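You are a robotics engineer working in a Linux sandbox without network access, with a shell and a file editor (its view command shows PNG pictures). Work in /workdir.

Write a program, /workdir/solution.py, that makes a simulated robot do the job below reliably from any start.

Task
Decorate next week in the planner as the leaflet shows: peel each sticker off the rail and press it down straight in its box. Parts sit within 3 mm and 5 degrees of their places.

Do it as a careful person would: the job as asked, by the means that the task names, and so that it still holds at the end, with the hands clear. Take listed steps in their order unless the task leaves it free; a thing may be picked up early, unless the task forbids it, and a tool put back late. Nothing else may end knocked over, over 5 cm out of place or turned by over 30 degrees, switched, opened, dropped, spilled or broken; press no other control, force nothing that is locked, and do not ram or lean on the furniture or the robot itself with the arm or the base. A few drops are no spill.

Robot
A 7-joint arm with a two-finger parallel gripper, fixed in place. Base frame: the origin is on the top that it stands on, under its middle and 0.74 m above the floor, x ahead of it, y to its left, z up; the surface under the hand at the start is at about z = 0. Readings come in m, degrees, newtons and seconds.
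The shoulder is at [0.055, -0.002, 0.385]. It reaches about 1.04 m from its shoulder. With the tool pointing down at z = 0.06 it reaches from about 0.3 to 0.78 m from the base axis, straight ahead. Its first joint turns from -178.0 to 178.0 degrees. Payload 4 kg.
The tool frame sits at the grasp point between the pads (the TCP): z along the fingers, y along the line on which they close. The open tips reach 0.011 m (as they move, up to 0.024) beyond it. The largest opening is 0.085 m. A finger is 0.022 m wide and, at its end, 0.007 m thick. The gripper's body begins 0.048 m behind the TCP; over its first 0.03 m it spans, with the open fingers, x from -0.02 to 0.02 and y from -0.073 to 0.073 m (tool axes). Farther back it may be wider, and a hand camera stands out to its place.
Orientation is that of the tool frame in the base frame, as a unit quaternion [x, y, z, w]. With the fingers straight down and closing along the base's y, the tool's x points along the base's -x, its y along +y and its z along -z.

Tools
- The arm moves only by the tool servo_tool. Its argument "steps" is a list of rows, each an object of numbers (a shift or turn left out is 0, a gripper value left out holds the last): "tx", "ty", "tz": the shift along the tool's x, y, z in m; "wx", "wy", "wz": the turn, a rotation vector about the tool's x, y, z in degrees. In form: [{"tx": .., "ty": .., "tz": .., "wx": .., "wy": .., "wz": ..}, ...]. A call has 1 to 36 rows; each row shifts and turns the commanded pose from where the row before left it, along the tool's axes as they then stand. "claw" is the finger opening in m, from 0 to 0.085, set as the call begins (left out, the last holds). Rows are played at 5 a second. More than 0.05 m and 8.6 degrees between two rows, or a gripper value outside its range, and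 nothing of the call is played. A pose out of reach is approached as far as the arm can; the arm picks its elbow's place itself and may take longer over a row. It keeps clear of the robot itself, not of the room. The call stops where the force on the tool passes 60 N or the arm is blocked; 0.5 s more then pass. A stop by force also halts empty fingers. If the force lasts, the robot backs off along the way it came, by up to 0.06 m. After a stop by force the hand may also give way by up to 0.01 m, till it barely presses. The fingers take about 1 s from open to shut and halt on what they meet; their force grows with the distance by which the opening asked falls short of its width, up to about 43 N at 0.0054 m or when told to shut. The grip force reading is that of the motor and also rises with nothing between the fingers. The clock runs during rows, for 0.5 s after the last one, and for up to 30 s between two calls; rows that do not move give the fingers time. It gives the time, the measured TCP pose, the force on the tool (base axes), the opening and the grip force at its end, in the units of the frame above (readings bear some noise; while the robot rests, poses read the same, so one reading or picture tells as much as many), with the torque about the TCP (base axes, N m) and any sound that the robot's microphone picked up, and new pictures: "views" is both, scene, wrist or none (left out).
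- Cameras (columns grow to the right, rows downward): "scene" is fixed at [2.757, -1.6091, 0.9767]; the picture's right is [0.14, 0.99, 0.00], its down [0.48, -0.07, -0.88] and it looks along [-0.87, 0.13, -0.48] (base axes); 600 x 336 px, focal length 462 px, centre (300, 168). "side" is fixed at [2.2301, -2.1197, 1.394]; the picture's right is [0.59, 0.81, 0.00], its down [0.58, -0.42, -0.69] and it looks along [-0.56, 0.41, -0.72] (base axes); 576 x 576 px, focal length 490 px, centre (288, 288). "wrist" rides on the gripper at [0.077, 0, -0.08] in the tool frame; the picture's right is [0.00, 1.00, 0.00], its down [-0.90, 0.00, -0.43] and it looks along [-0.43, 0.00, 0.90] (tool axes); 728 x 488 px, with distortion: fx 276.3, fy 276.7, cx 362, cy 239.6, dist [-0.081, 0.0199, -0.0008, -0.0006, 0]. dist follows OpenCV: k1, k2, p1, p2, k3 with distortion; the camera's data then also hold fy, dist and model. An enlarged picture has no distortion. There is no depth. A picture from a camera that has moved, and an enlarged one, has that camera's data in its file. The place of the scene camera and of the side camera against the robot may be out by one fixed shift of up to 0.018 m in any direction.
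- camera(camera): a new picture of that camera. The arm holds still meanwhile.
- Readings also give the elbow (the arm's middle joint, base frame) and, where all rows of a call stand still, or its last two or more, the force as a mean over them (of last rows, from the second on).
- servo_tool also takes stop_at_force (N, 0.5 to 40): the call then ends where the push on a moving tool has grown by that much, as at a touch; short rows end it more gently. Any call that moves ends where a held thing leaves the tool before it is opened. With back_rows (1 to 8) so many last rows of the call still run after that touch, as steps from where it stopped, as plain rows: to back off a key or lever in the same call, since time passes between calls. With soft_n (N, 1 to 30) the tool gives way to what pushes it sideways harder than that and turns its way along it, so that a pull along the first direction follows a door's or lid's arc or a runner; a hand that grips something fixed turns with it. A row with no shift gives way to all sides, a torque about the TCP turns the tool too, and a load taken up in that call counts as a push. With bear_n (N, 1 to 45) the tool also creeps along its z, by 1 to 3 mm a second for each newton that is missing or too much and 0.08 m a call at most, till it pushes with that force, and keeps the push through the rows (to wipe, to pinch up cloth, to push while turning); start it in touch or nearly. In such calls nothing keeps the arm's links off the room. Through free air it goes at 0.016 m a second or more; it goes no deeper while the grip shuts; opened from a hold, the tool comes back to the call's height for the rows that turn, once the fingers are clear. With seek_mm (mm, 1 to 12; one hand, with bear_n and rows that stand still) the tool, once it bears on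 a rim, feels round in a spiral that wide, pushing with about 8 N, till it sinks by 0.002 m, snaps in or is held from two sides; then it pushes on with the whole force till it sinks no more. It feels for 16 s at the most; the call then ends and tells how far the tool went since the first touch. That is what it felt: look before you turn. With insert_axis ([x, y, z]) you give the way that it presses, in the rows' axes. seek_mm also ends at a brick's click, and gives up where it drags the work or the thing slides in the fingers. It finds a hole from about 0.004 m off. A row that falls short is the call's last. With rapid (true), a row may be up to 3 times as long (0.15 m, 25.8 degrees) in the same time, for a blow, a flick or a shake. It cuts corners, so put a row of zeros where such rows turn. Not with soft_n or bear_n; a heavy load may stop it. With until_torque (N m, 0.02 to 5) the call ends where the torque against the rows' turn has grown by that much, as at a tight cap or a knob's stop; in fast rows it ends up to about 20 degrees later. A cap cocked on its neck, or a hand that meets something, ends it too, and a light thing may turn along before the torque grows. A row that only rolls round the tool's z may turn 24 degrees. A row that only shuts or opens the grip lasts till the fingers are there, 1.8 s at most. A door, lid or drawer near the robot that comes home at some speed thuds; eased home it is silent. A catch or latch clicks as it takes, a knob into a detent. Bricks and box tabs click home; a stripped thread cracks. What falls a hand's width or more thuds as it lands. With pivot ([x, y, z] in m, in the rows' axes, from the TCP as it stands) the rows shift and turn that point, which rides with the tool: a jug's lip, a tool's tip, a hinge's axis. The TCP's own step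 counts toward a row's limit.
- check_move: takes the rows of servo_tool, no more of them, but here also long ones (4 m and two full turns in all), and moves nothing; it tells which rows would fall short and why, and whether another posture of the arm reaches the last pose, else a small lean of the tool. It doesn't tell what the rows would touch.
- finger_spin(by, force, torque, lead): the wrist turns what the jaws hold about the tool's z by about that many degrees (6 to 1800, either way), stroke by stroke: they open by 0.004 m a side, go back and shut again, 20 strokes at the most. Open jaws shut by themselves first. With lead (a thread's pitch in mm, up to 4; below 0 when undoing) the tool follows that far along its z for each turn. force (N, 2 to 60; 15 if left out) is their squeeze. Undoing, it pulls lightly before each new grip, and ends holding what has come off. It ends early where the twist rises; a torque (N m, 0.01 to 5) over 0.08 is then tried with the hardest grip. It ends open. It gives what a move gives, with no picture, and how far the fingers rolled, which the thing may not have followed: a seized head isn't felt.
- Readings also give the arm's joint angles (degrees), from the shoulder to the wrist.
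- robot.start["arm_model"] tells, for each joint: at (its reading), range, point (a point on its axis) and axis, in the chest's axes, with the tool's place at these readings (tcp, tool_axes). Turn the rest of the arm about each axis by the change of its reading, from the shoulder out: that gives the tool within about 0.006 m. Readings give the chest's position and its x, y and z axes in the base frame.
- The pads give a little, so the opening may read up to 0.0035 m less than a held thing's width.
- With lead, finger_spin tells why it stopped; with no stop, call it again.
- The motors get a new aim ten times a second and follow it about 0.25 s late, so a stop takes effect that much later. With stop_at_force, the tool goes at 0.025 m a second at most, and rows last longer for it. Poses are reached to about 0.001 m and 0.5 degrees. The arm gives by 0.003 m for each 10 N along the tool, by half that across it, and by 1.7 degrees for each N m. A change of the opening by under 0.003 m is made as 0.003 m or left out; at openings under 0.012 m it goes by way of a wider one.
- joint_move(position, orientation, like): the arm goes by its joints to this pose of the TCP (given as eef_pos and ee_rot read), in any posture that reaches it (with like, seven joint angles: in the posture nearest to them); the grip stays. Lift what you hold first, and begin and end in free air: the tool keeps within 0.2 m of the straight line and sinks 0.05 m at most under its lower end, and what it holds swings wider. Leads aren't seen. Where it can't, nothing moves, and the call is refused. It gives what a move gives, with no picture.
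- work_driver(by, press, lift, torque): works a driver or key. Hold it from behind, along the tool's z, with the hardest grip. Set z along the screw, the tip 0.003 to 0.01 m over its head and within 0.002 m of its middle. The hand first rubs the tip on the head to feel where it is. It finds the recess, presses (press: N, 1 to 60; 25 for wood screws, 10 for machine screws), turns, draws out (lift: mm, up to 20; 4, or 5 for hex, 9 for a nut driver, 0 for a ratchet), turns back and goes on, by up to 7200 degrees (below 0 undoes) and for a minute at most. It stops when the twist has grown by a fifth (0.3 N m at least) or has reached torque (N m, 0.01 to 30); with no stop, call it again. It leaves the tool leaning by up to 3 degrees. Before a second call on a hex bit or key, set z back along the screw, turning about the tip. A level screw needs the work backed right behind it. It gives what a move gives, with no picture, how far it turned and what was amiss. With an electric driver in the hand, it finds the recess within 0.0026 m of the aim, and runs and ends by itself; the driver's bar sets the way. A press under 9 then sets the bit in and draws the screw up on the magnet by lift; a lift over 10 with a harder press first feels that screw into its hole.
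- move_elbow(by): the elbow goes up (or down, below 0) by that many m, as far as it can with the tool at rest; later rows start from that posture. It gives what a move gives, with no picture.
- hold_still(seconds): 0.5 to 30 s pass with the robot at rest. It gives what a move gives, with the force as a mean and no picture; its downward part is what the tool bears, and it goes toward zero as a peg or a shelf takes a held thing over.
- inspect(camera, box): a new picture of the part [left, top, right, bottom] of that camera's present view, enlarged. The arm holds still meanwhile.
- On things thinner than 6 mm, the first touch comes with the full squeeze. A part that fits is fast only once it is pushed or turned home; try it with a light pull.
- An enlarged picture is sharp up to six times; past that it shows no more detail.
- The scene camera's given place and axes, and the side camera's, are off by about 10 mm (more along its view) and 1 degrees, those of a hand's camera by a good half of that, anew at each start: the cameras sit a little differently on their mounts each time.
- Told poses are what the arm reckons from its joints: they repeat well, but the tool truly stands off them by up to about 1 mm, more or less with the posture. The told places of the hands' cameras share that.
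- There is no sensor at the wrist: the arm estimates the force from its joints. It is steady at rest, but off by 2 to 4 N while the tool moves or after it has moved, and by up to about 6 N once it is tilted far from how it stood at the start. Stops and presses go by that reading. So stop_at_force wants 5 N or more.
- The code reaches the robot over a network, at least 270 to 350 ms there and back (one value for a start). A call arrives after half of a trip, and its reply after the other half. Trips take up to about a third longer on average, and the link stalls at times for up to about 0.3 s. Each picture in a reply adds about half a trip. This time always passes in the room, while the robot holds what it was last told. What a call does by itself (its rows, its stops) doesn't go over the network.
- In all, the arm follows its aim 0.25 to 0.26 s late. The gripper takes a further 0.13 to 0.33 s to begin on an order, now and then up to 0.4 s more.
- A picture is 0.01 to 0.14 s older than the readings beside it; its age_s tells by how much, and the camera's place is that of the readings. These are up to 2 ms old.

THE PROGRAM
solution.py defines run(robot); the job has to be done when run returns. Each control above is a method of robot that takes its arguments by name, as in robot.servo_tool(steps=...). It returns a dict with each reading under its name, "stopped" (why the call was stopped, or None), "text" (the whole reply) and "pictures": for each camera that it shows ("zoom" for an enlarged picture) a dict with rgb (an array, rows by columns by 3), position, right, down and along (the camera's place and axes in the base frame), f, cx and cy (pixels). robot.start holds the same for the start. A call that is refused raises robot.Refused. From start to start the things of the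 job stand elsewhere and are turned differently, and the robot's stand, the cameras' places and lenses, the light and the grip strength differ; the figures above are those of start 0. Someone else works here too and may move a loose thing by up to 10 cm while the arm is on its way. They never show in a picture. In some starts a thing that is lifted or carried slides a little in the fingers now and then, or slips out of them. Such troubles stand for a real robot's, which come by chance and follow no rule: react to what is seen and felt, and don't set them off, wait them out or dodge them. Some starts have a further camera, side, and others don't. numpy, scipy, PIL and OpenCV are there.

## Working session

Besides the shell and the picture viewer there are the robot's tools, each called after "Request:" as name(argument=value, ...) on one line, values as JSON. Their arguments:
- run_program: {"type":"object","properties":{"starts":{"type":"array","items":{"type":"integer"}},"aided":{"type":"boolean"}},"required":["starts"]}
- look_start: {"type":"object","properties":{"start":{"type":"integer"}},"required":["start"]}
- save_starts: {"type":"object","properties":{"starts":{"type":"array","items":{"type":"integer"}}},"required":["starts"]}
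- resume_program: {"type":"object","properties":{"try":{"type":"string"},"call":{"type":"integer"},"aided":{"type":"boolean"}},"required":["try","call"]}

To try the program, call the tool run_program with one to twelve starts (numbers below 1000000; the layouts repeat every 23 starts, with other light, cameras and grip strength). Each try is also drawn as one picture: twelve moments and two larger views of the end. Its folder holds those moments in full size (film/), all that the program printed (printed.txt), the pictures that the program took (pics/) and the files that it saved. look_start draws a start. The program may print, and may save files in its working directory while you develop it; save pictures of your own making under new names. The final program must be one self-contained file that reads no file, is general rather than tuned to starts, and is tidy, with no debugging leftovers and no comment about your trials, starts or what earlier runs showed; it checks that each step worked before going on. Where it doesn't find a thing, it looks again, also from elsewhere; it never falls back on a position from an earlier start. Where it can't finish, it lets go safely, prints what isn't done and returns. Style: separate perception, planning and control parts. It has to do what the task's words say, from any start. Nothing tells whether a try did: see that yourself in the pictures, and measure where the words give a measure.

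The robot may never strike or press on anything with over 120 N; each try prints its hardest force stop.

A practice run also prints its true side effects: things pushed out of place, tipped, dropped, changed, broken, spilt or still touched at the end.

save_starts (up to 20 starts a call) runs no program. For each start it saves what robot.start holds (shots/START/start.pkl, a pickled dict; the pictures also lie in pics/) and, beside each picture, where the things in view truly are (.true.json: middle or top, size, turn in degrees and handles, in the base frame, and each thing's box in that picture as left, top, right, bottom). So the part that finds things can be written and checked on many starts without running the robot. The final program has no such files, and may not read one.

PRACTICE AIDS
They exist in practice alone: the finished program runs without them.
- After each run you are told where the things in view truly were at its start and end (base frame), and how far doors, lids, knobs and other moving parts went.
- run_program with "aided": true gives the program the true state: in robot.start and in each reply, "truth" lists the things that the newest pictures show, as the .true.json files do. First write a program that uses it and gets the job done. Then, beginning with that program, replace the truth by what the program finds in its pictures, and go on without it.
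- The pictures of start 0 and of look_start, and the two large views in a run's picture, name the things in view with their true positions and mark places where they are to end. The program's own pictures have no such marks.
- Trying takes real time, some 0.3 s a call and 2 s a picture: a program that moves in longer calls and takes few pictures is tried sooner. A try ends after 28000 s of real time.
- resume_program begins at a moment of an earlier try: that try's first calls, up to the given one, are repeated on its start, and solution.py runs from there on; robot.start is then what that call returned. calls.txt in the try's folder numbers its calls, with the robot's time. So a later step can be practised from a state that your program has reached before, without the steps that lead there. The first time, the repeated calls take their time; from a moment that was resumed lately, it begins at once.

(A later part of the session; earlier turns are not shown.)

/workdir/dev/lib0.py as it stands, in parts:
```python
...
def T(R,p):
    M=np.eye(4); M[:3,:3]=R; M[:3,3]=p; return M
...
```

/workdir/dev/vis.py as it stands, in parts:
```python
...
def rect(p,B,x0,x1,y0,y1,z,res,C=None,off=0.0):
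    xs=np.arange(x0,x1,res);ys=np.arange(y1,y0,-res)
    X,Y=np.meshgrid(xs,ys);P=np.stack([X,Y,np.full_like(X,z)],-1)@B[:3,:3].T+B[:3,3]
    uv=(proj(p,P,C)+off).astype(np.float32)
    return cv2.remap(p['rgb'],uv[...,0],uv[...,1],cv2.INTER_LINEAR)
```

View /workdir/pics/a.png

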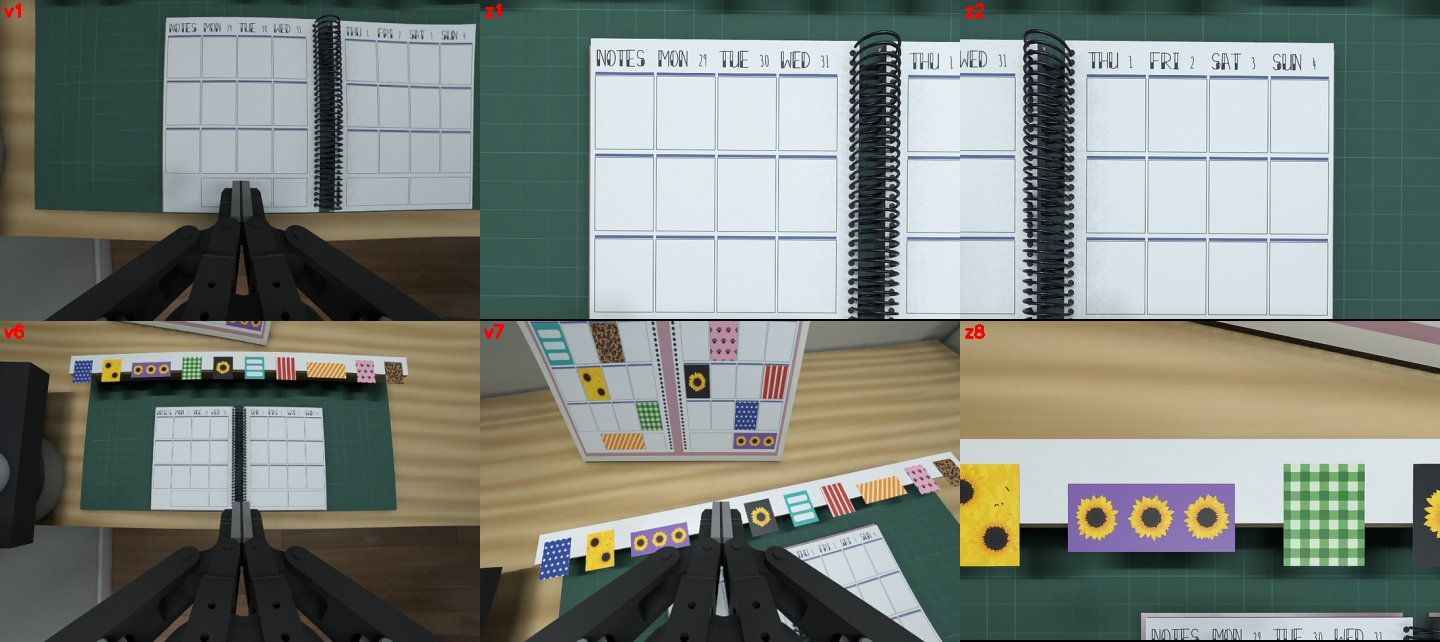

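```bash
cd /workdir; ls; ls dev runs
```

```text
dev
pics
runs
shots
solution.py
start0
tab.py
dev:
e1.py
e10.py
e11.py
e12.py
e13.py
e14.py
e2.py
e3.py
e4.py
e5.py
e6.py
e7.py
e8.py
e9.py
exp.py
exp2.py
kin.py
lib0.py
mont.py
t1.py
t2.py
t3.py
vis.py

runs:
002_start1
004_start0
005_start16
006_start16
007_start16
008_start16
009_start16
010_start16
011_start16
012_start16
013_start16
014_start16
015_start16
016_start16
017_start16
```

```bash
cd /workdir/dev; cat lib0.py kin.py vis.py mont.py
```

```text
import numpy as np, cv2, pickle
from scipy.spatial.transform import Rotation as Rot
np.set_printoptions(precision=4, suppress=True, linewidth=150)
def T(R,p):
    M=np.eye(4); M[:3,:3]=R; M[:3,3]=p; return M
def rz(d): return Rot.from_euler('z',d,degrees=True).as_matrix()
def tool_R(heading,pitch,roll=0):
    """z points along heading, pitch deg below horizontal. roll 0: camera (tool x) on top"""
    h,p=np.radians([heading,pitch])
    z=np.array([np.cos(h)*np.cos(p),np.sin(h)*np.cos(p),-np.sin(p)])
    x=np.array([np.cos(h)*np.sin(p),np.sin(h)*np.sin(p),np.cos(p)])
    return np.column_stack([x,np.cross(z,x),z])@rz(roll)
class Arm:
    def __init__(s,robot):
        s.r=robot; s.last=robot.start; s.n=0; s.log=[]
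        s.cmd=s.pose()
    def pose(s,r=None):
        r=r or s.last
        return T(Rot.from_quat(r['ee_rot']).as_matrix(),r['eef_pos'])
    verbose=False
    def blend(s):
        P=s.pose();C=s.cmd
        return T(C[:3,:3]@Rot.from_rotvec(0.4*Rot.from_matrix(C[:3,:3].T@P[:3,:3]).as_rotvec()).as_matrix(),C[:3,3]*0.6+P[:3,3]*0.4)
    def rows(s,A,B,step=0.04,turn=8.0):
        d=np.linalg.norm(B[:3,3]-A[:3,3]); rv=Rot.from_matrix(A[:3,:3].T@B[:3,:3]).as_rotvec()
        n=max(1,int(np.ceil(max(d/step,np.degrees(np.linalg.norm(rv))/turn))))
        out=[];P=A
        for i in range(1,n+1):
            Q=T(A[:3,:3]@Rot.from_rotvec(rv*i/n).as_matrix(),A[:3,3]+(B[:3,3]-A[:3,3])*i/n)
            t=P[:3,:3].T@(Q[:3,3]-P[:3,3]); w=np.degrees(rv/n)
            out.append(dict(tx=float(t[0]),ty=float(t[1]),tz=float(t[2]),wx=float(w[0]),wy=float(w[1]),wz=float(w[2])))
            P=Q
        return out
    def show(s,tag,goal=None):
        r=s.last; e=''
        if goal is not None:
            P=s.pose(); e='err mm %s deg %.2f'%(np.round((P[:3,3]-goal[:3,3])*1000,1),np.degrees(Rot.from_matrix(P[:3,:3].T@goal[:3,:3]).magnitude()))
        print(tag,r['eef_pos'],'F',r['wrist_force'],'gap',r['finger_gap'],(r['stopped'] or '')[:45],e)
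    def move(s,*goals,step=0.04,turn=8.0,tag='mv',**kw):
        rows=[];A=s.blend()
        for B in goals: rows+=s.rows(A,B,step,turn);A=B
        while rows:
            s.last=s.r.servo_tool(steps=rows[:36],**kw); rows=rows[36:]
            if s.last['stopped']: break
        s.cmd=s.pose() if s.last['stopped'] else goals[-1]
        if 'stop_at_force' not in kw and (s.verbose or s.last['stopped'] or np.linalg.norm(s.pose()[:3,3]-goals[-1][:3,3])>0.0015): s.show(tag,goals[-1])
        return s.last
    def claw(s,w,n=5,**kw):
        s.last=s.r.servo_tool(steps=[{'tx':0.0}]*n,claw=w,**kw); return s.last
    def jm(s,B,like=None):
        kw={} if like is None else dict(like=[float(v) for v in like])
        s.last=s.r.joint_move(position=[float(v) for v in B[:3,3]],orientation=[float(v) for v in Rot.from_matrix(B[:3,:3]).as_quat()],**kw); s.cmd=B
    def snap(s,name,cam='wrist',box=None):
        r=s.r.camera(camera=cam) if box is None else s.r.inspect(camera=cam,box=list(box))
        p=r['pictures'][cam if box is None else 'zoom']
        pickle.dump(dict(pic=p,truth=r.get('truth'),eef_pos=s.last['eef_pos'],ee_rot=s.last['ee_rot']),open(name+'.pkl','wb'))
        cv2.imwrite(name+'.png',p['rgb'][:,:,::-1])
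        return r
def board_truth(robot):
    for t in robot.start['truth']:
        if t['name']=='sticker board': return T(rz(t['yaw']),[t['centre'][0],t['centre'][1],0])
class Kin:
    def __init__(s,start):
        m=start['arm_model']; c=np.array(start['chest position']); A=np.array(start['chest axes']).T
        s.q0=np.radians(m['at']); s.lim=np.radians(m['range'])
        s.pt=np.array(m['point'])@A.T+c; s.ax=np.array(m['axis'])@A.T; s.ax/=np.linalg.norm(s.ax,axis=1)[:,None]
        s.M=T(Rot.from_quat(start['ee_rot']).as_matrix(),start['eef_pos'])
        s.K=[np.array([[0,-a[2],a[1]],[a[2],0,-a[0]],[-a[1],a[0],0]]) for a in s.ax]
    def fk(s,q):
        R=np.eye(3);p=np.zeros(3);P=np.zeros((7,3));A=np.zeros((7,3))
        for i in range(7):
            P[i]=R@s.pt[i]+p;A[i]=R@s.ax[i]
            d=q[i]-s.q0[i];Ri=np.eye(3)+np.sin(d)*s.K[i]+(1-np.cos(d))*s.K[i]@s.K[i]
            p=p+R@(s.pt[i]-Ri@s.pt[i]);R=R@Ri
        return T(R,p)@s.M,P,A
    def ik(s,G,q,it=60,margin=3):
        q=np.array(q,float);lo=s.lim[:,0]+np.radians(margin);hi=s.lim[:,1]-np.radians(margin)
        for _ in range(it):
            M,P,A=s.fk(q)
            e=np.r_[G[:3,3]-M[:3,3],0.3*Rot.from_matrix(G[:3,:3]@M[:3,:3].T).as_rotvec()]
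            if np.linalg.norm(e)<2e-4: return q
            J=np.vstack([np.cross(A,M[:3,3]-P).T,0.3*A.T])
            dq=J.T@np.linalg.solve(J@J.T+1e-4*np.eye(6),e)
            q=np.clip(q+dq*min(1,0.3/np.abs(dq).max()),lo,hi)
        return None
    def best(s,G,n=30,near=None):
        rng=np.random.default_rng(0);out=[]
        for _ in range(n):
            q=s.ik(G,np.radians([np.degrees(np.arctan2(G[1,3],G[0,3]))*-1*-1+rng.uniform(-30,30),50,rng.uniform(-30,30),80,rng.uniform(-120,120),rng.uniform(-100,100),rng.uniform(-170,170)]))
            if q is None: continue
            M,P,A=s.fk(q); m=np.degrees(np.minimum(q-s.lim[:,0],s.lim[:,1]-q)).min()
            out.append((min(m,35)+50*P[3,2],np.degrees(q)))
        out.sort(key=lambda t:-t[0])
        return out[0][1] if out else None
def tr(r,name):
    for t in r.get('truth') or []:
        if name in t['name']: print('   ',{k:v for k,v in t.items() if k not in('box',)})
def tipT(R,tip,ext=0.024):
    return T(R,np.array(tip)-R[:,2]*ext)
def brief(r,name):
    for t in r.get('truth') or []:
        if name in t['name']: print('   ',name,t['centre'],'yaw',t['yaw'],'tilt',t['tilt'],t['foot_top_z'])
def rx(d): return Rot.from_euler('x',d,degrees=True).as_matrix()
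def ry(d): return Rot.from_euler('y',d,degrees=True).as_matrix()
def tl(x,y,z): return T(np.eye(3),[x,y,z])
def grip_T(phi,tip,s=None):
    """TCP in the flat sticker frame"""
    s=s or (1 if phi>=0 else -1); f=np.radians(phi)
    z=np.array([np.sin(f),np.cos(f),0]); x=s*np.array([np.cos(f),-np.sin(f),0])
    return tipT(np.column_stack([x,np.cross(z,x),z]),[tip[0],tip[1],0])
def about(p,R): return tl(*p)@T(R,[0,0,0])@tl(*(-np.array(p,float)))
def elastica(alpha,L,h):
    """horizontal distance from the clamp to the far edge when the clamp is h above a smooth page"""
    A=np.radians(alpha); u=(np.arange(200)+0.5)/200
    def shape(t0):
        th=t0+(A-t0)*u*u; w=2*u/np.sqrt(np.sin(th)-np.sin(t0)); w/=w.sum()
        return (w*np.cos(th)).sum(),(w*np.sin(th)).sum()
    tab=np.array([shape(t) for t in np.linspace(0,A*0.999,40)])
    if h>=L*tab[0,1]: return L*np.interp(h/L,tab[:,1],tab[:,0])
    l=h/tab[0,1]; return L-l+l*tab[0,0]
def cam_T(p):
    R=np.column_stack([p['right'],p['down'],p['along']]); U,_,V=np.linalg.svd(R)
    return T(U@V,p['position'])
def proj(p,P,C=None):
    C=cam_T(p) if C is None else C
    X=(np.asarray(P,float)-C[:3,3])@C[:3,:3]
    x,y=X[...,0]/X[...,2],X[...,1]/X[...,2]
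    if 'dist' in p:
        k1,k2,p1,p2,k3=p['dist'];r2=x*x+y*y;g=1+r2*(k1+r2*(k2+r2*k3))
        x,y=x*g+2*p1*x*y+p2*(r2+2*x*x),y*g+p1*(r2+2*y*y)+2*p2*x*y
    return np.stack([p['f']*x+p['cx'],p.get('fy',p['f'])*y+p['cy']],-1)
def rect(p,B,x0,x1,y0,y1,z,res,C=None,off=0.0):
    xs=np.arange(x0,x1,res);ys=np.arange(y1,y0,-res)
    X,Y=np.meshgrid(xs,ys);P=np.stack([X,Y,np.full_like(X,z)],-1)@B[:3,:3].T+B[:3,3]
    uv=(proj(p,P,C)+off).astype(np.float32)
    return cv2.remap(p['rgb'],uv[...,0],uv[...,1],cv2.INTER_LINEAR)
import sys,cv2,numpy as np
d=sys.argv[1]; cols=int(sys.argv[2]); w=int(sys.argv[3]); ims=[]
for n in sys.argv[4:]:
    im=cv2.imread(f'{d}/{n}.png')
    if im is None: continue
    im=cv2.resize(im,(w,int(im.shape[0]*w/im.shape[1])),interpolation=cv2.INTER_AREA); cv2.putText(im,n.split('/')[-1],(4,16),0,0.55,(0,0,255),2); ims.append(im)
h=max(i.shape[0] for i in ims)
ims=[cv2.copyMakeBorder(i,0,h-i.shape[0],0,0,0) for i in ims]
while len(ims)%cols: ims.append(ims[0]*0)
cv2.imwrite('/workdir/pics/a.png',np.vstack([np.hstack(ims[i:i+cols]) for i in range(0,len(ims),cols)]))
```

```bash
cd /workdir/dev; cat exp.py exp2.py
```

```text
Z=(262,200,462,400)
SX=dict(blue=-0.316,yellow=-0.255,purple=-0.1738,green=-0.0926,black=-0.0316,teal=0.0294,red=0.0904,orange=0.1716,pink=0.2528,brown=0.3138)
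l=0.016
def chain(al,n,hend):
    """hinge-1 positions (y,z) relative to the far edge"""
    from scipy.optimize import brentq
    A=np.radians(al);out=[]
    if n==2:
        for t in np.linspace(A,np.arcsin(max(hend,0)/l),9): out.append((-l*np.cos(t),l*np.sin(t)))
        if hend<0: out.append((-l,hend))
        return out
    for t3 in np.linspace(A*0.999,0,12):
        t2=brentq(lambda t2:(t2-t3)*(np.cos(t2)+np.cos(t3))-(A-t2)*np.cos(t3),t3,A)
        p=(-l*(np.cos(t2)+np.cos(t3)),l*(np.sin(t2)+np.sin(t3)))
        if p[1]>hend: out.append(p)
        else: return out
    for t in np.linspace(t2,np.arcsin(hend/l),3)[1:]: out.append((-l*(1+np.cos(t)),l*np.sin(t)))
    return out
def st(r,name):
    for t in r.get('truth') or []:
        if name in t['name']: return t
def rel(r,name,D):
    t=st(r,name)
    if t is None: return 'unseen'
    return '%s yaw %g tilt %g z %s'%(np.round((np.array(t['centre'])-D[:3,3])*1000,1),t['yaw'],t['tilt'],np.round(np.array(t['foot_top_z'])*1000))
def pick(a,k,B,name,phi,depth,ap=35,first=False,pics=False):
    wide=name in('purple','orange'); h=0.032 if wide else 0.048
    S=B@tl(SX[name],0.1205 if wide else 0.122,0.079); f=np.radians(phi)
    tip=(0.011*np.cos(f)*np.sign(phi),-h/2+depth-0.011*abs(np.sin(f)))
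    G=grip_T(phi,tip); hy=-h/2+l
    P=S@about([0,hy,0],rx(-ap))@G
    if first:
        Q=tl(0,-0.06,0.1)@P; a.jm(Q,k.best(Q))
    else: a.move(tl(0,-0.04,0.06)@P)
    a.claw(0.024,4)
    a.move(tl(0,-0.035,0.005)@P,P,step=0.015)
    a.claw(0.0,6)
    if pics: print('  grip',rel(a.snap(name+'g',box=Z),name,S))
    L=h/2-hy
    a.move(tl(0,0.001,0.008)@P,tl(0,L*(1-np.cos(np.radians(ap))),L*np.sin(np.radians(ap)))@P,tl(0,0.008,0.035)@P,step=0.004)
    if pics: print('  held',rel(a.snap(name+'h',box=Z),name,tl(0,0.008,0.035)@P@np.linalg.inv(G)))
    a.move(tl(0,-0.05,0.06)@P)
    return G,h
def place(a,B,name,G,h,box,al,hend,gap=0.013,back=(0,-0.025,0.003),pics=True):
    D=B@tl(box[0],box[1],0.02); hy=-h/2+l
    def at(p): return D@tl(0,h/2+p[0],p[1])@T(rx(-al),[0,0,0])@tl(0,-hy,0)@G
    path=[at(p) for p in chain(al,round(h/l),hend)]
    a.move(tl(0,0,0.07)@path[0],tl(0,0,0.005)@path[0])
    a.move(*path,step=0.003)
    print('  laid',rel(a.snap(name+'0',box=Z),name,D),a.last['wrist_force'])
    a.claw(gap,6)
    print('  open',rel(a.snap(name+'1',box=Z),name,D),a.last['wrist_force'])
    a.move(tl(*back)@path[-1],step=0.004)
    r=a.snap(name+'2',box=Z)
    print('  back',rel(r,name,D))
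    a.move(tl(0,0,0.06)@tl(*back)@path[-1])
    t=st(a.snap(name+'3'),name)
    return t is not None and t['foot_top_z'][0]<0.022
CX=[-0.1635,-0.1235,-0.0835,-0.0435,0.0435,0.0835,0.1235,0.1635];RY=[0.0205,-0.0327,-0.086]
def place2(a,B,name,G,h,box,al,hend,al2=92,gap=0.012,pics=True):
    D=B@tl(box[0],box[1],0.02); hy=-h/2+l
    def at(p,al=al): return D@tl(0,h/2+p[0],p[1])@T(rx(-al),[0,0,0])@tl(0,-hy,0)@G
    ch=chain(al,round(h/l),hend)
    path=[at(p) for p in ch]
    a.move(tl(0,0,0.07)@path[0],tl(0,0,0.005)@path[0])
    a.move(*path,step=0.003)
    print('  laid',rel(a.snap(name+'0',box=Z),name,D),a.last['wrist_force'])
    a.move(*[at(ch[-1],t) for t in np.linspace(al,al2,12)[1:]]); P=at(ch[-1],al2)
    print('  turn',rel(a.snap(name+'1',box=Z),name,D),a.last['wrist_force'])
    a.claw(gap,6)
    print('  open',rel(a.snap(name+'2',box=Z),name,D),a.last['wrist_force'],a.last['finger_gap'])
    a.move(tl(0,0,-0.015)@P,step=0.002,stop_at_force=10); Q=a.pose()
    print('  prss',rel(a.snap(name+'3',box=Z),name,D),round((Q[2,3]-P[2,3])*1000,1))
    a.move(tl(0,0,0.004)@Q)
    a.claw(0.042,6)
    print('  wide',rel(a.snap(name+'4',box=Z),name,D))
    a.move(tl(0,0,0.06)@Q)
    r=a.snap(name+'5');t=st(r,name);print('  end ',rel(r,name,D))
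    return t is not None and t['foot_top_z'][0]<0.022
def place3(a,B,name,G,h,box,al,hend,al2,gap,press):
    D=B@tl(box[0],box[1],0.02); hy=-h/2+l
    def at(p,al=al): return D@tl(0,h/2+p[0],p[1])@T(rx(-al),[0,0,0])@tl(0,-hy,0)@G
    ch=chain(al,round(h/l),hend)
    path=[at(p) for p in ch]
    while a.move(tl(0,0,0.07)@path[0],tl(0,0,0.005)@path[0])['stopped']: pass
    a.move(*path,*[at(ch[-1],t) for t in np.linspace(al,al2,7)[1:]],step=0.003); P=at(ch[-1],al2)
    print('  turn',rel(a.snap(name+'1',box=Z),name,D))
    a.claw(gap,6)
    print('  open',rel(a.snap(name+'2',box=Z),name,D),a.last['finger_gap'])
    if press:
        a.verbose=None
        a.move(tl(0,0,-0.015)@P,step=0.002,stop_at_force=10); P=a.pose()
        print('  prss',rel(a.snap(name+'3',box=Z),name,D))
        a.move(tl(0,0,0.004)@P)
        a.claw(0.045,6)
    a.move(tl(0,0,0.06)@P)
    r=a.snap(name+'5');t=st(r,name);print('  end ',rel(r,name,D))
    return t is not None and t['foot_top_z'][0]<0.022
def chainN(al,n,l,hend=0.0):
    """hinge-1 positions (y,z) relative to far edge, n free tiles, frictionless"""
    from scipy.optimize import minimize
    A=np.radians(al);out=[];th=np.full(n,A*0.9)
    for h in np.r_[n*l*np.sin(A)*(1-np.linspace(0,1,16)[1:]**1.5)]:
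        h=max(h,hend)
        r=minimize(lambda t:np.sum(np.diff(np.r_[A,t])**2),th,constraints=dict(type='eq',fun=lambda t:np.sin(t).sum()-h/l),bounds=[(0,A)]*n,method='SLSQP')
        th=r.x;out.append((-l*np.cos(th).sum(),h))
        if h<=hend: break
    return [(-n*l*np.cos(A),n*l*np.sin(A))]+out
def pickw(a,k,B,name,s,pc,depth,ap,lt):
    """s=+1: hold the -x end"""
    S=B@tl(SX[name],0.1205,0.079)@T(rz(-90*s),[0,0,0]);h=0.078
    f=np.radians(-pc*s)
    # rail-side corner 2.5mm off the rail edge; outer corner is the deeper one
    cx=s*(0.0025+0.0025+0.011*np.cos(f))
    tip=(cx,-h/2+depth-0.011*abs(np.sin(f)))
    G=grip_T(-pc*s,tip,s);hy=-h/2+lt
    P=S@about([0,hy,0],rx(-ap))@G
    Q=tl(0,-0.06,0.1)@P; a.move(tl(0,0,0.25-a.pose()[2,3])@a.pose());a.jm(Q,k.best(Q))
    a.claw(0.026,4)
    a.move(tl(0,-0.03,0.0)@P,P,step=0.015); a.snap(name+'p',box=Z)
    a.claw(0.0,6)
    print('  grip',rel(a.snap(name+'g',box=Z),name,S))
    ch=chainN(ap,round(h/lt)-1,lt)[::-1]
    path=[S@tl(0,h/2+p[0],p[1])@T(rx(-ap),[0,0,0])@tl(0,-hy,0)@G for p in ch]
    a.move(*path[:5],step=0.004)
    print('  peel',rel(a.snap(name+'q',box=Z),name,S),a.last['wrist_force'])
    E=tl(0,0,0.02)@path[-1]
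    a.move(*path[5:],E,step=0.004)
    print('  held',rel(a.snap(name+'h',box=Z),name,E@np.linalg.inv(G)))
    a.move(tl(0,-0.05,0.04)@E)
    return G,h
def place4(a,B,name,G,h,lt,box,al,al2,gap,force,yaw=0,drag=0):
    D=B@tl(box[0],box[1],0.02)@T(rz(yaw),[0,0,0]); hy=-h/2+lt
    def at(p,al=al): return D@tl(0,h/2+p[0],p[1])@T(rx(-al),[0,0,0])@tl(0,-hy,0)@G
    ch=chainN(al,round(h/lt)-1,lt,0.002)
    path=[at(p) for p in ch]
    while a.move(tl(0,0,0.05)@path[0],tl(0,0,0.008)@path[0])['stopped']: pass
    print('  over',rel(a.snap(name+'0',box=Z),name,tl(0,0,0.008)@path[0]@np.linalg.inv(G)))
    a.move(*path,*[at(ch[-1],t) for t in np.linspace(al,al2,5)[1:]],step=0.003); P=at(ch[-1],al2)
    print('  turn',rel(a.snap(name+'1',box=Z),name,D))
    if force:
        a.move(tl(0,0,-0.008)@P,step=0.001,stop_at_force=force); print('  dz',round((a.pose()[2,3]-P[2,3])*1000,1),a.last['wrist_force'],a.last['finger_gap']);P=a.pose()
        print('  prss',rel(a.snap(name+'3',box=Z),name,D))
    else: P=tl(0,0,-0.002)@P;a.move(P)
    a.claw(gap,6)
    print('  open',rel(a.snap(name+'2',box=Z),name,D),a.last['wrist_force'])
    if drag: P=D@tl(0,-0.025,0.002)@np.linalg.inv(D)@P; a.move(P,step=0.002)
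    a.move(tl(0,0,0.06)@P)
    r=a.snap(name+'5');t=st(r,name);print('  end ',rel(r,name,D))
    return t is not None and t['foot_top_z'][0]<0.022
```

```bash
cd /workdir/dev; python mont.py ../runs/017_start16 3 600 v0 v1 v2 v3 v4 v5 v6 v7 v8 v9 g24 g85; cat e14.py; ls ../runs/017_start16
```

```text
def campose(pos,heading,pitch,roll=0):
    R=tool_R(heading,pitch,roll)
    return T(R,np.array(pos)-R@np.array([0.077,0,-0.08]))
def run(robot):
    a=Arm(robot); B=T(np.eye(3),[0.52,0.09,0]); k=Kin(robot.start)
    a.move(T(tool_R(180,90),[0.373,0.3,0.36]),claw=0.0)
    a.move(B@T(tool_R(150,90),[-0.1,-0.05,0.33]))
    i=0
    for pos,h,p in [((-0.1,-0.0,0.25),150,70),((-0.1,-0.09,0.22),90,65),((0.1,-0.09,0.22),90,65),((0.1,0.03,0.22),90,65),((0.05,-0.05,0.25),20,70),((0.0,-0.1,0.35),45,65),((0.0,-0.12,0.4),90,60),((-0.1,0.08,0.33),78,40),((-0.15,0.08,0.22),90,65),((0.2,0.08,0.22),80,70)]:
        a.move(B@campose(pos,h,p))
        a.snap('v%d'%i); a.snap('z%d'%i,box=(162,0,562,268)); i+=1
    a.move(B@campose((-0.1,-0.0,0.25),90,65))
    a.claw(0.024);a.snap('g24');a.claw(0.085);a.snap('g85')
calls.txt
film
film.png
g24.pkl
g24.png
g85.pkl
g85.png
pics
printed.txt
solution.py
v0.pkl
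v0.png
v1.pkl
v1.png
v2.pkl
v2.png
v3.pkl
v3.png
v4.pkl
v4.png
v5.pkl
v5.png
v6.pkl
v6.png
v7.pkl
v7.png
v8.pkl
v8.png
v9.pkl
v9.png
z0.pkl
z0.png
z1.pkl
z1.png
z2.pkl
z2.png
z3.pkl
z3.png
z4.pkl
z4.png
z5.pkl
z5.png
z6.pkl
z6.png
z7.pkl
z7.png
z8.pkl
z8.png
z9.pkl
z9.png
```

View /workdir/pics/a.png

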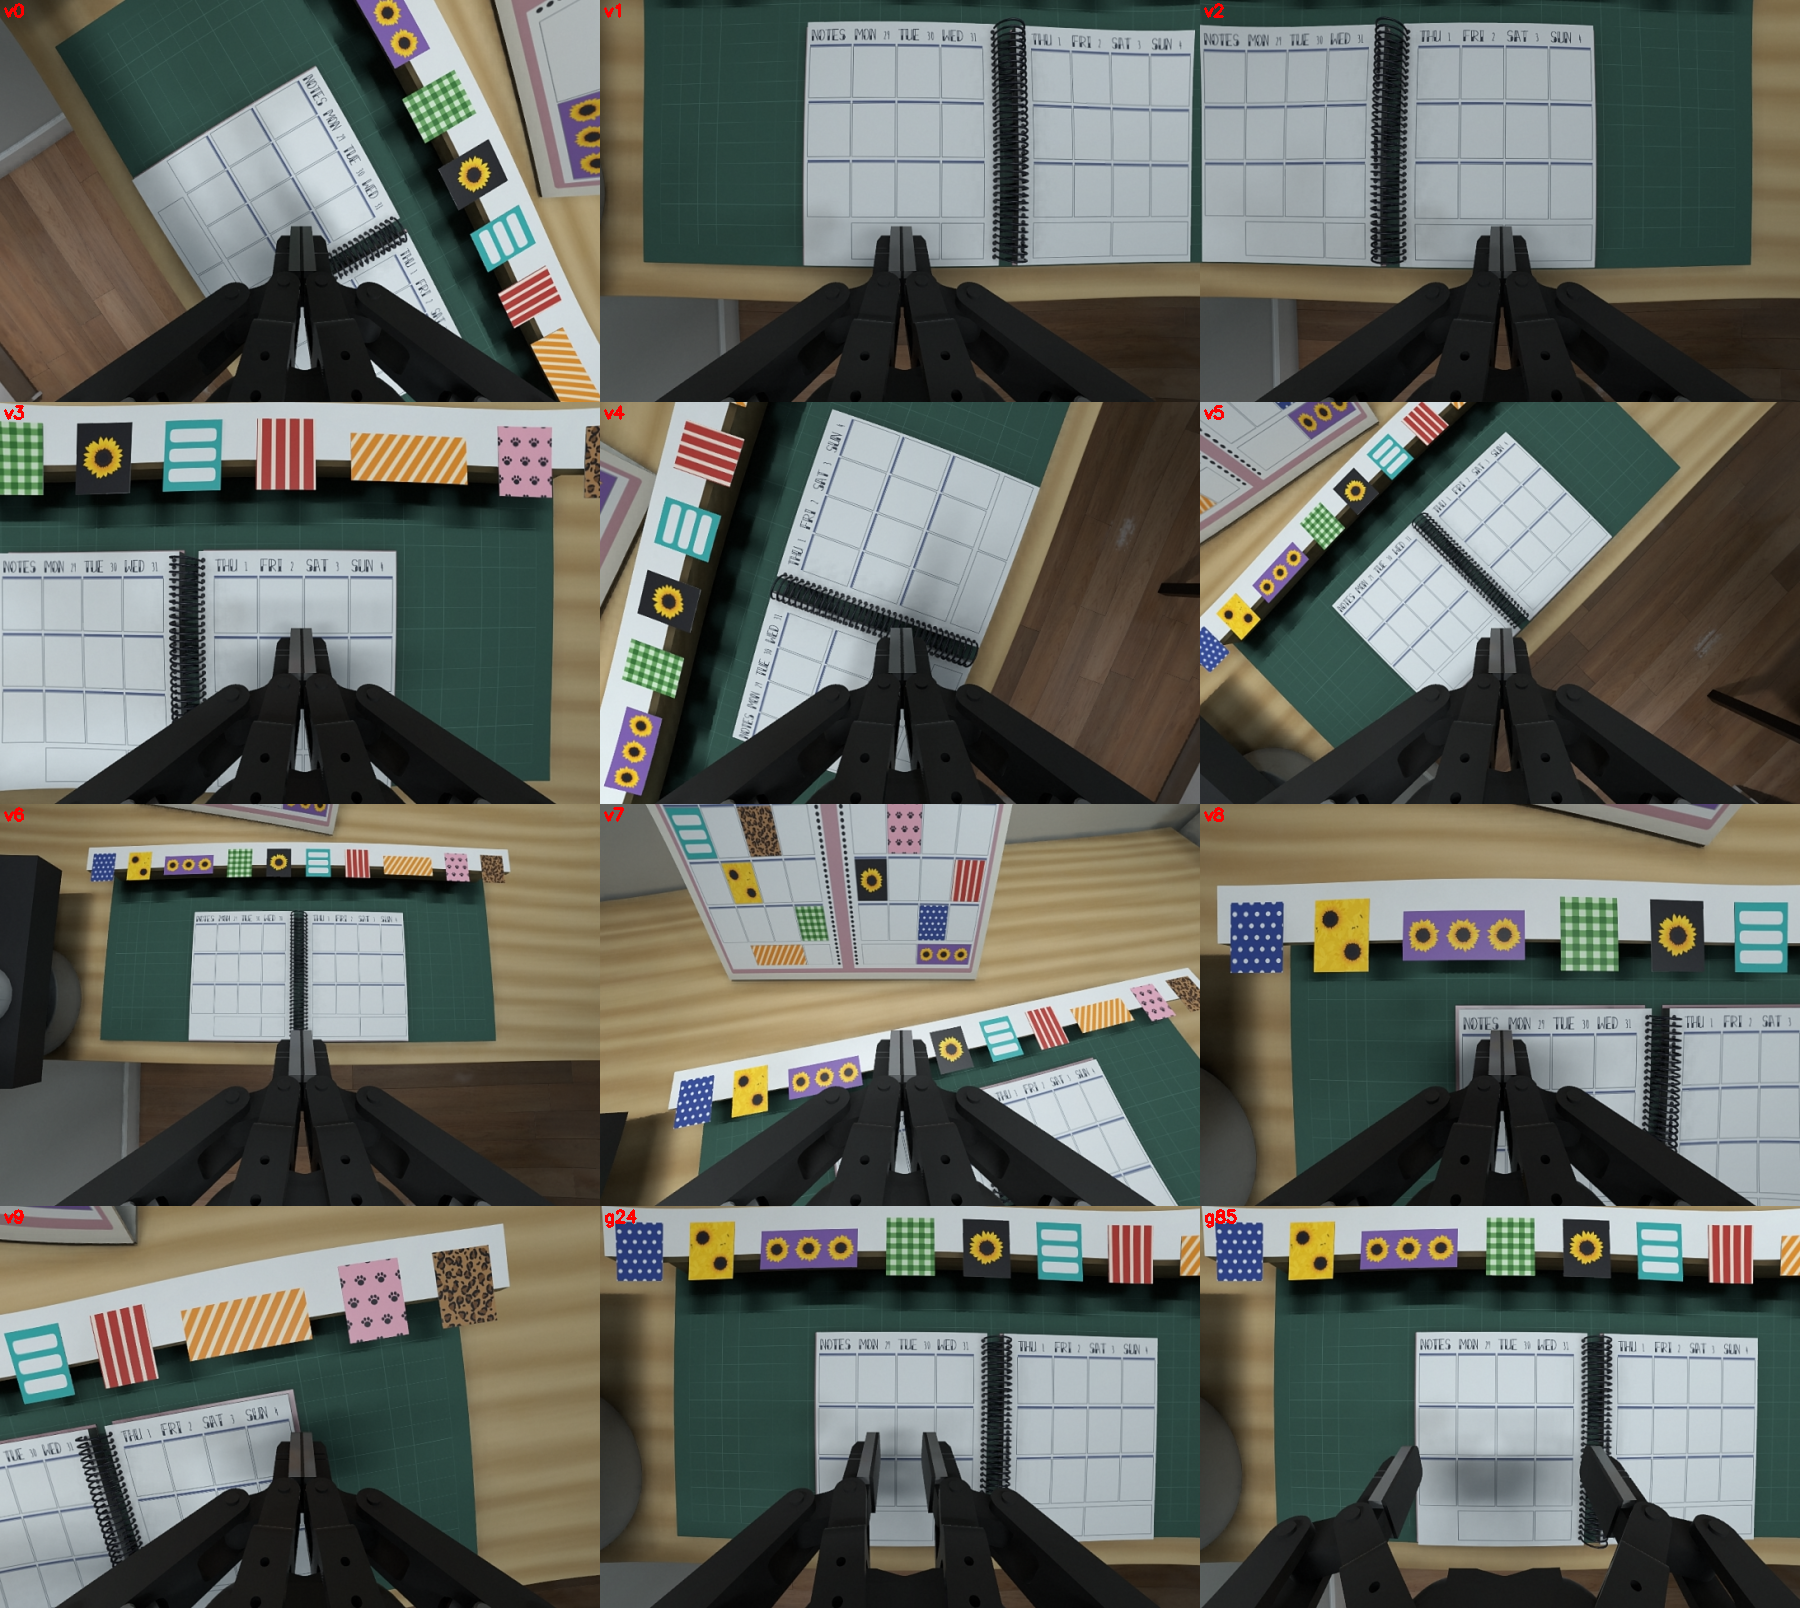

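```bash
cd /workdir; python - <<'E'
import pickle,json
d=pickle.load(open('runs/017_start16/z1.pkl','rb'))
print({k:(v if k!='rgb' else v.shape) for k,v in d['pic'].items()})
d=pickle.load(open('runs/017_start16/v6.pkl','rb'))
print({k:(v if k!='rgb' else v.shape) for k,v in d['pic'].items()})
for t in d['truth'] or []: print({k:v for k,v in t.items() if k!='box'})
print(d['eef_pos'],d['ee_rot'])
st=pickle.load(open('shots/16/start.pkl','rb'))
print(st.keys()); print(st['text'][:1500])
E
```

```text
{'position': array([ 0.4199, -0.0024,  0.2215]), 'right': array([1.    , 0.0041, 0.004 ]), 'down': array([ 0.004 , -1.    ,  0.0077]), 'along': array([ 0.004 , -0.0077, -1.    ]), 'f': 465.2, 'cx': 363.0, 'cy': 435.2, 'age_s': 0.104, 'rgb': (485, 728, 3)}
{'position': array([ 0.521 , -0.0312,  0.4016]), 'right': array([ 1.0e+00,  1.8e-03, -8.0e-04]), 'down': array([ 0.0017, -0.9968, -0.0795]), 'along': array([-0.001 ,  0.0795, -0.9968]), 'f': 276.3, 'cx': 362.0, 'cy': 239.6, 'fy': 276.7, 'dist': array([-0.081 ,  0.0199, -0.0008, -0.0006,  0.    ]), 'model': 'radial', 'age_s': 0.096, 'rgb': (488, 728, 3)}
[0.5206, -0.0563, 0.2923] [0.682, 0.684, 0.184, -0.183]
dict_keys(['stopped', 'text', 'time', 'eef_pos', 'ee_rot', 'wrist_force', 'moment', 'finger_gap', 'gripper_force', 'joint angles', 'elbow', 'chest position', 'chest axes', 'pictures', 'arm_model'])
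time: 0.0
eef_pos: [0.373, 0.3528, 0.2576]
ee_rot: [0.0, 1.0, 0.0, 0.0]
wrist_force: [0.0, 0.0, 0.0]
moment: [0.0, 0.0, 0.0]
finger_gap: 0.0853
gripper_force: 0.0
joint angles: [42.4, 31.1, -9.0, 94.1, 5.6, 55.3, 126.7]
elbow: [0.2241, 0.142, 0.746]
chest position: [0.0002, -0.0001, 0.3849]
chest axes: [[1.0, -0.0004, 0.0], [0.0004, 1.0, 0.0], [0.0, 0.0, 1.0]]
```

View /workdir/start0/pics/000_side.png

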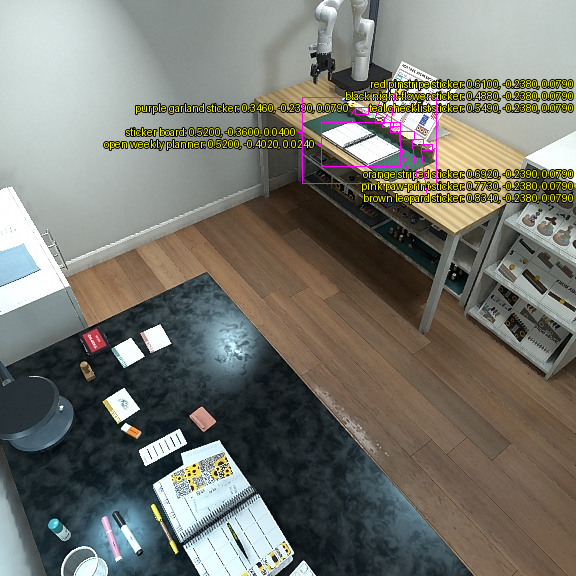

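```bash
cd /workdir/dev; cat > t4.py <<'E'
exec(open('lib0.py').read()); exec(open('vis.py').read())
B=T(np.eye(3),[0.52,0.09,0])
ims=[]
for n in ['z1','z2']:
    d=pickle.load(open(f'../runs/017_start16/{n}.pkl','rb'))
    x0=-0.2 if n=='z1' else 0
    ims.append(rect(d['pic'],B,x0,x0+0.2,-0.165,0.08,0.02,0.00025))
cv2.imwrite('../pics/a.png',np.hstack(ims)[:,:,::-1])
E
python t4.py
```

```text
(no output)
```

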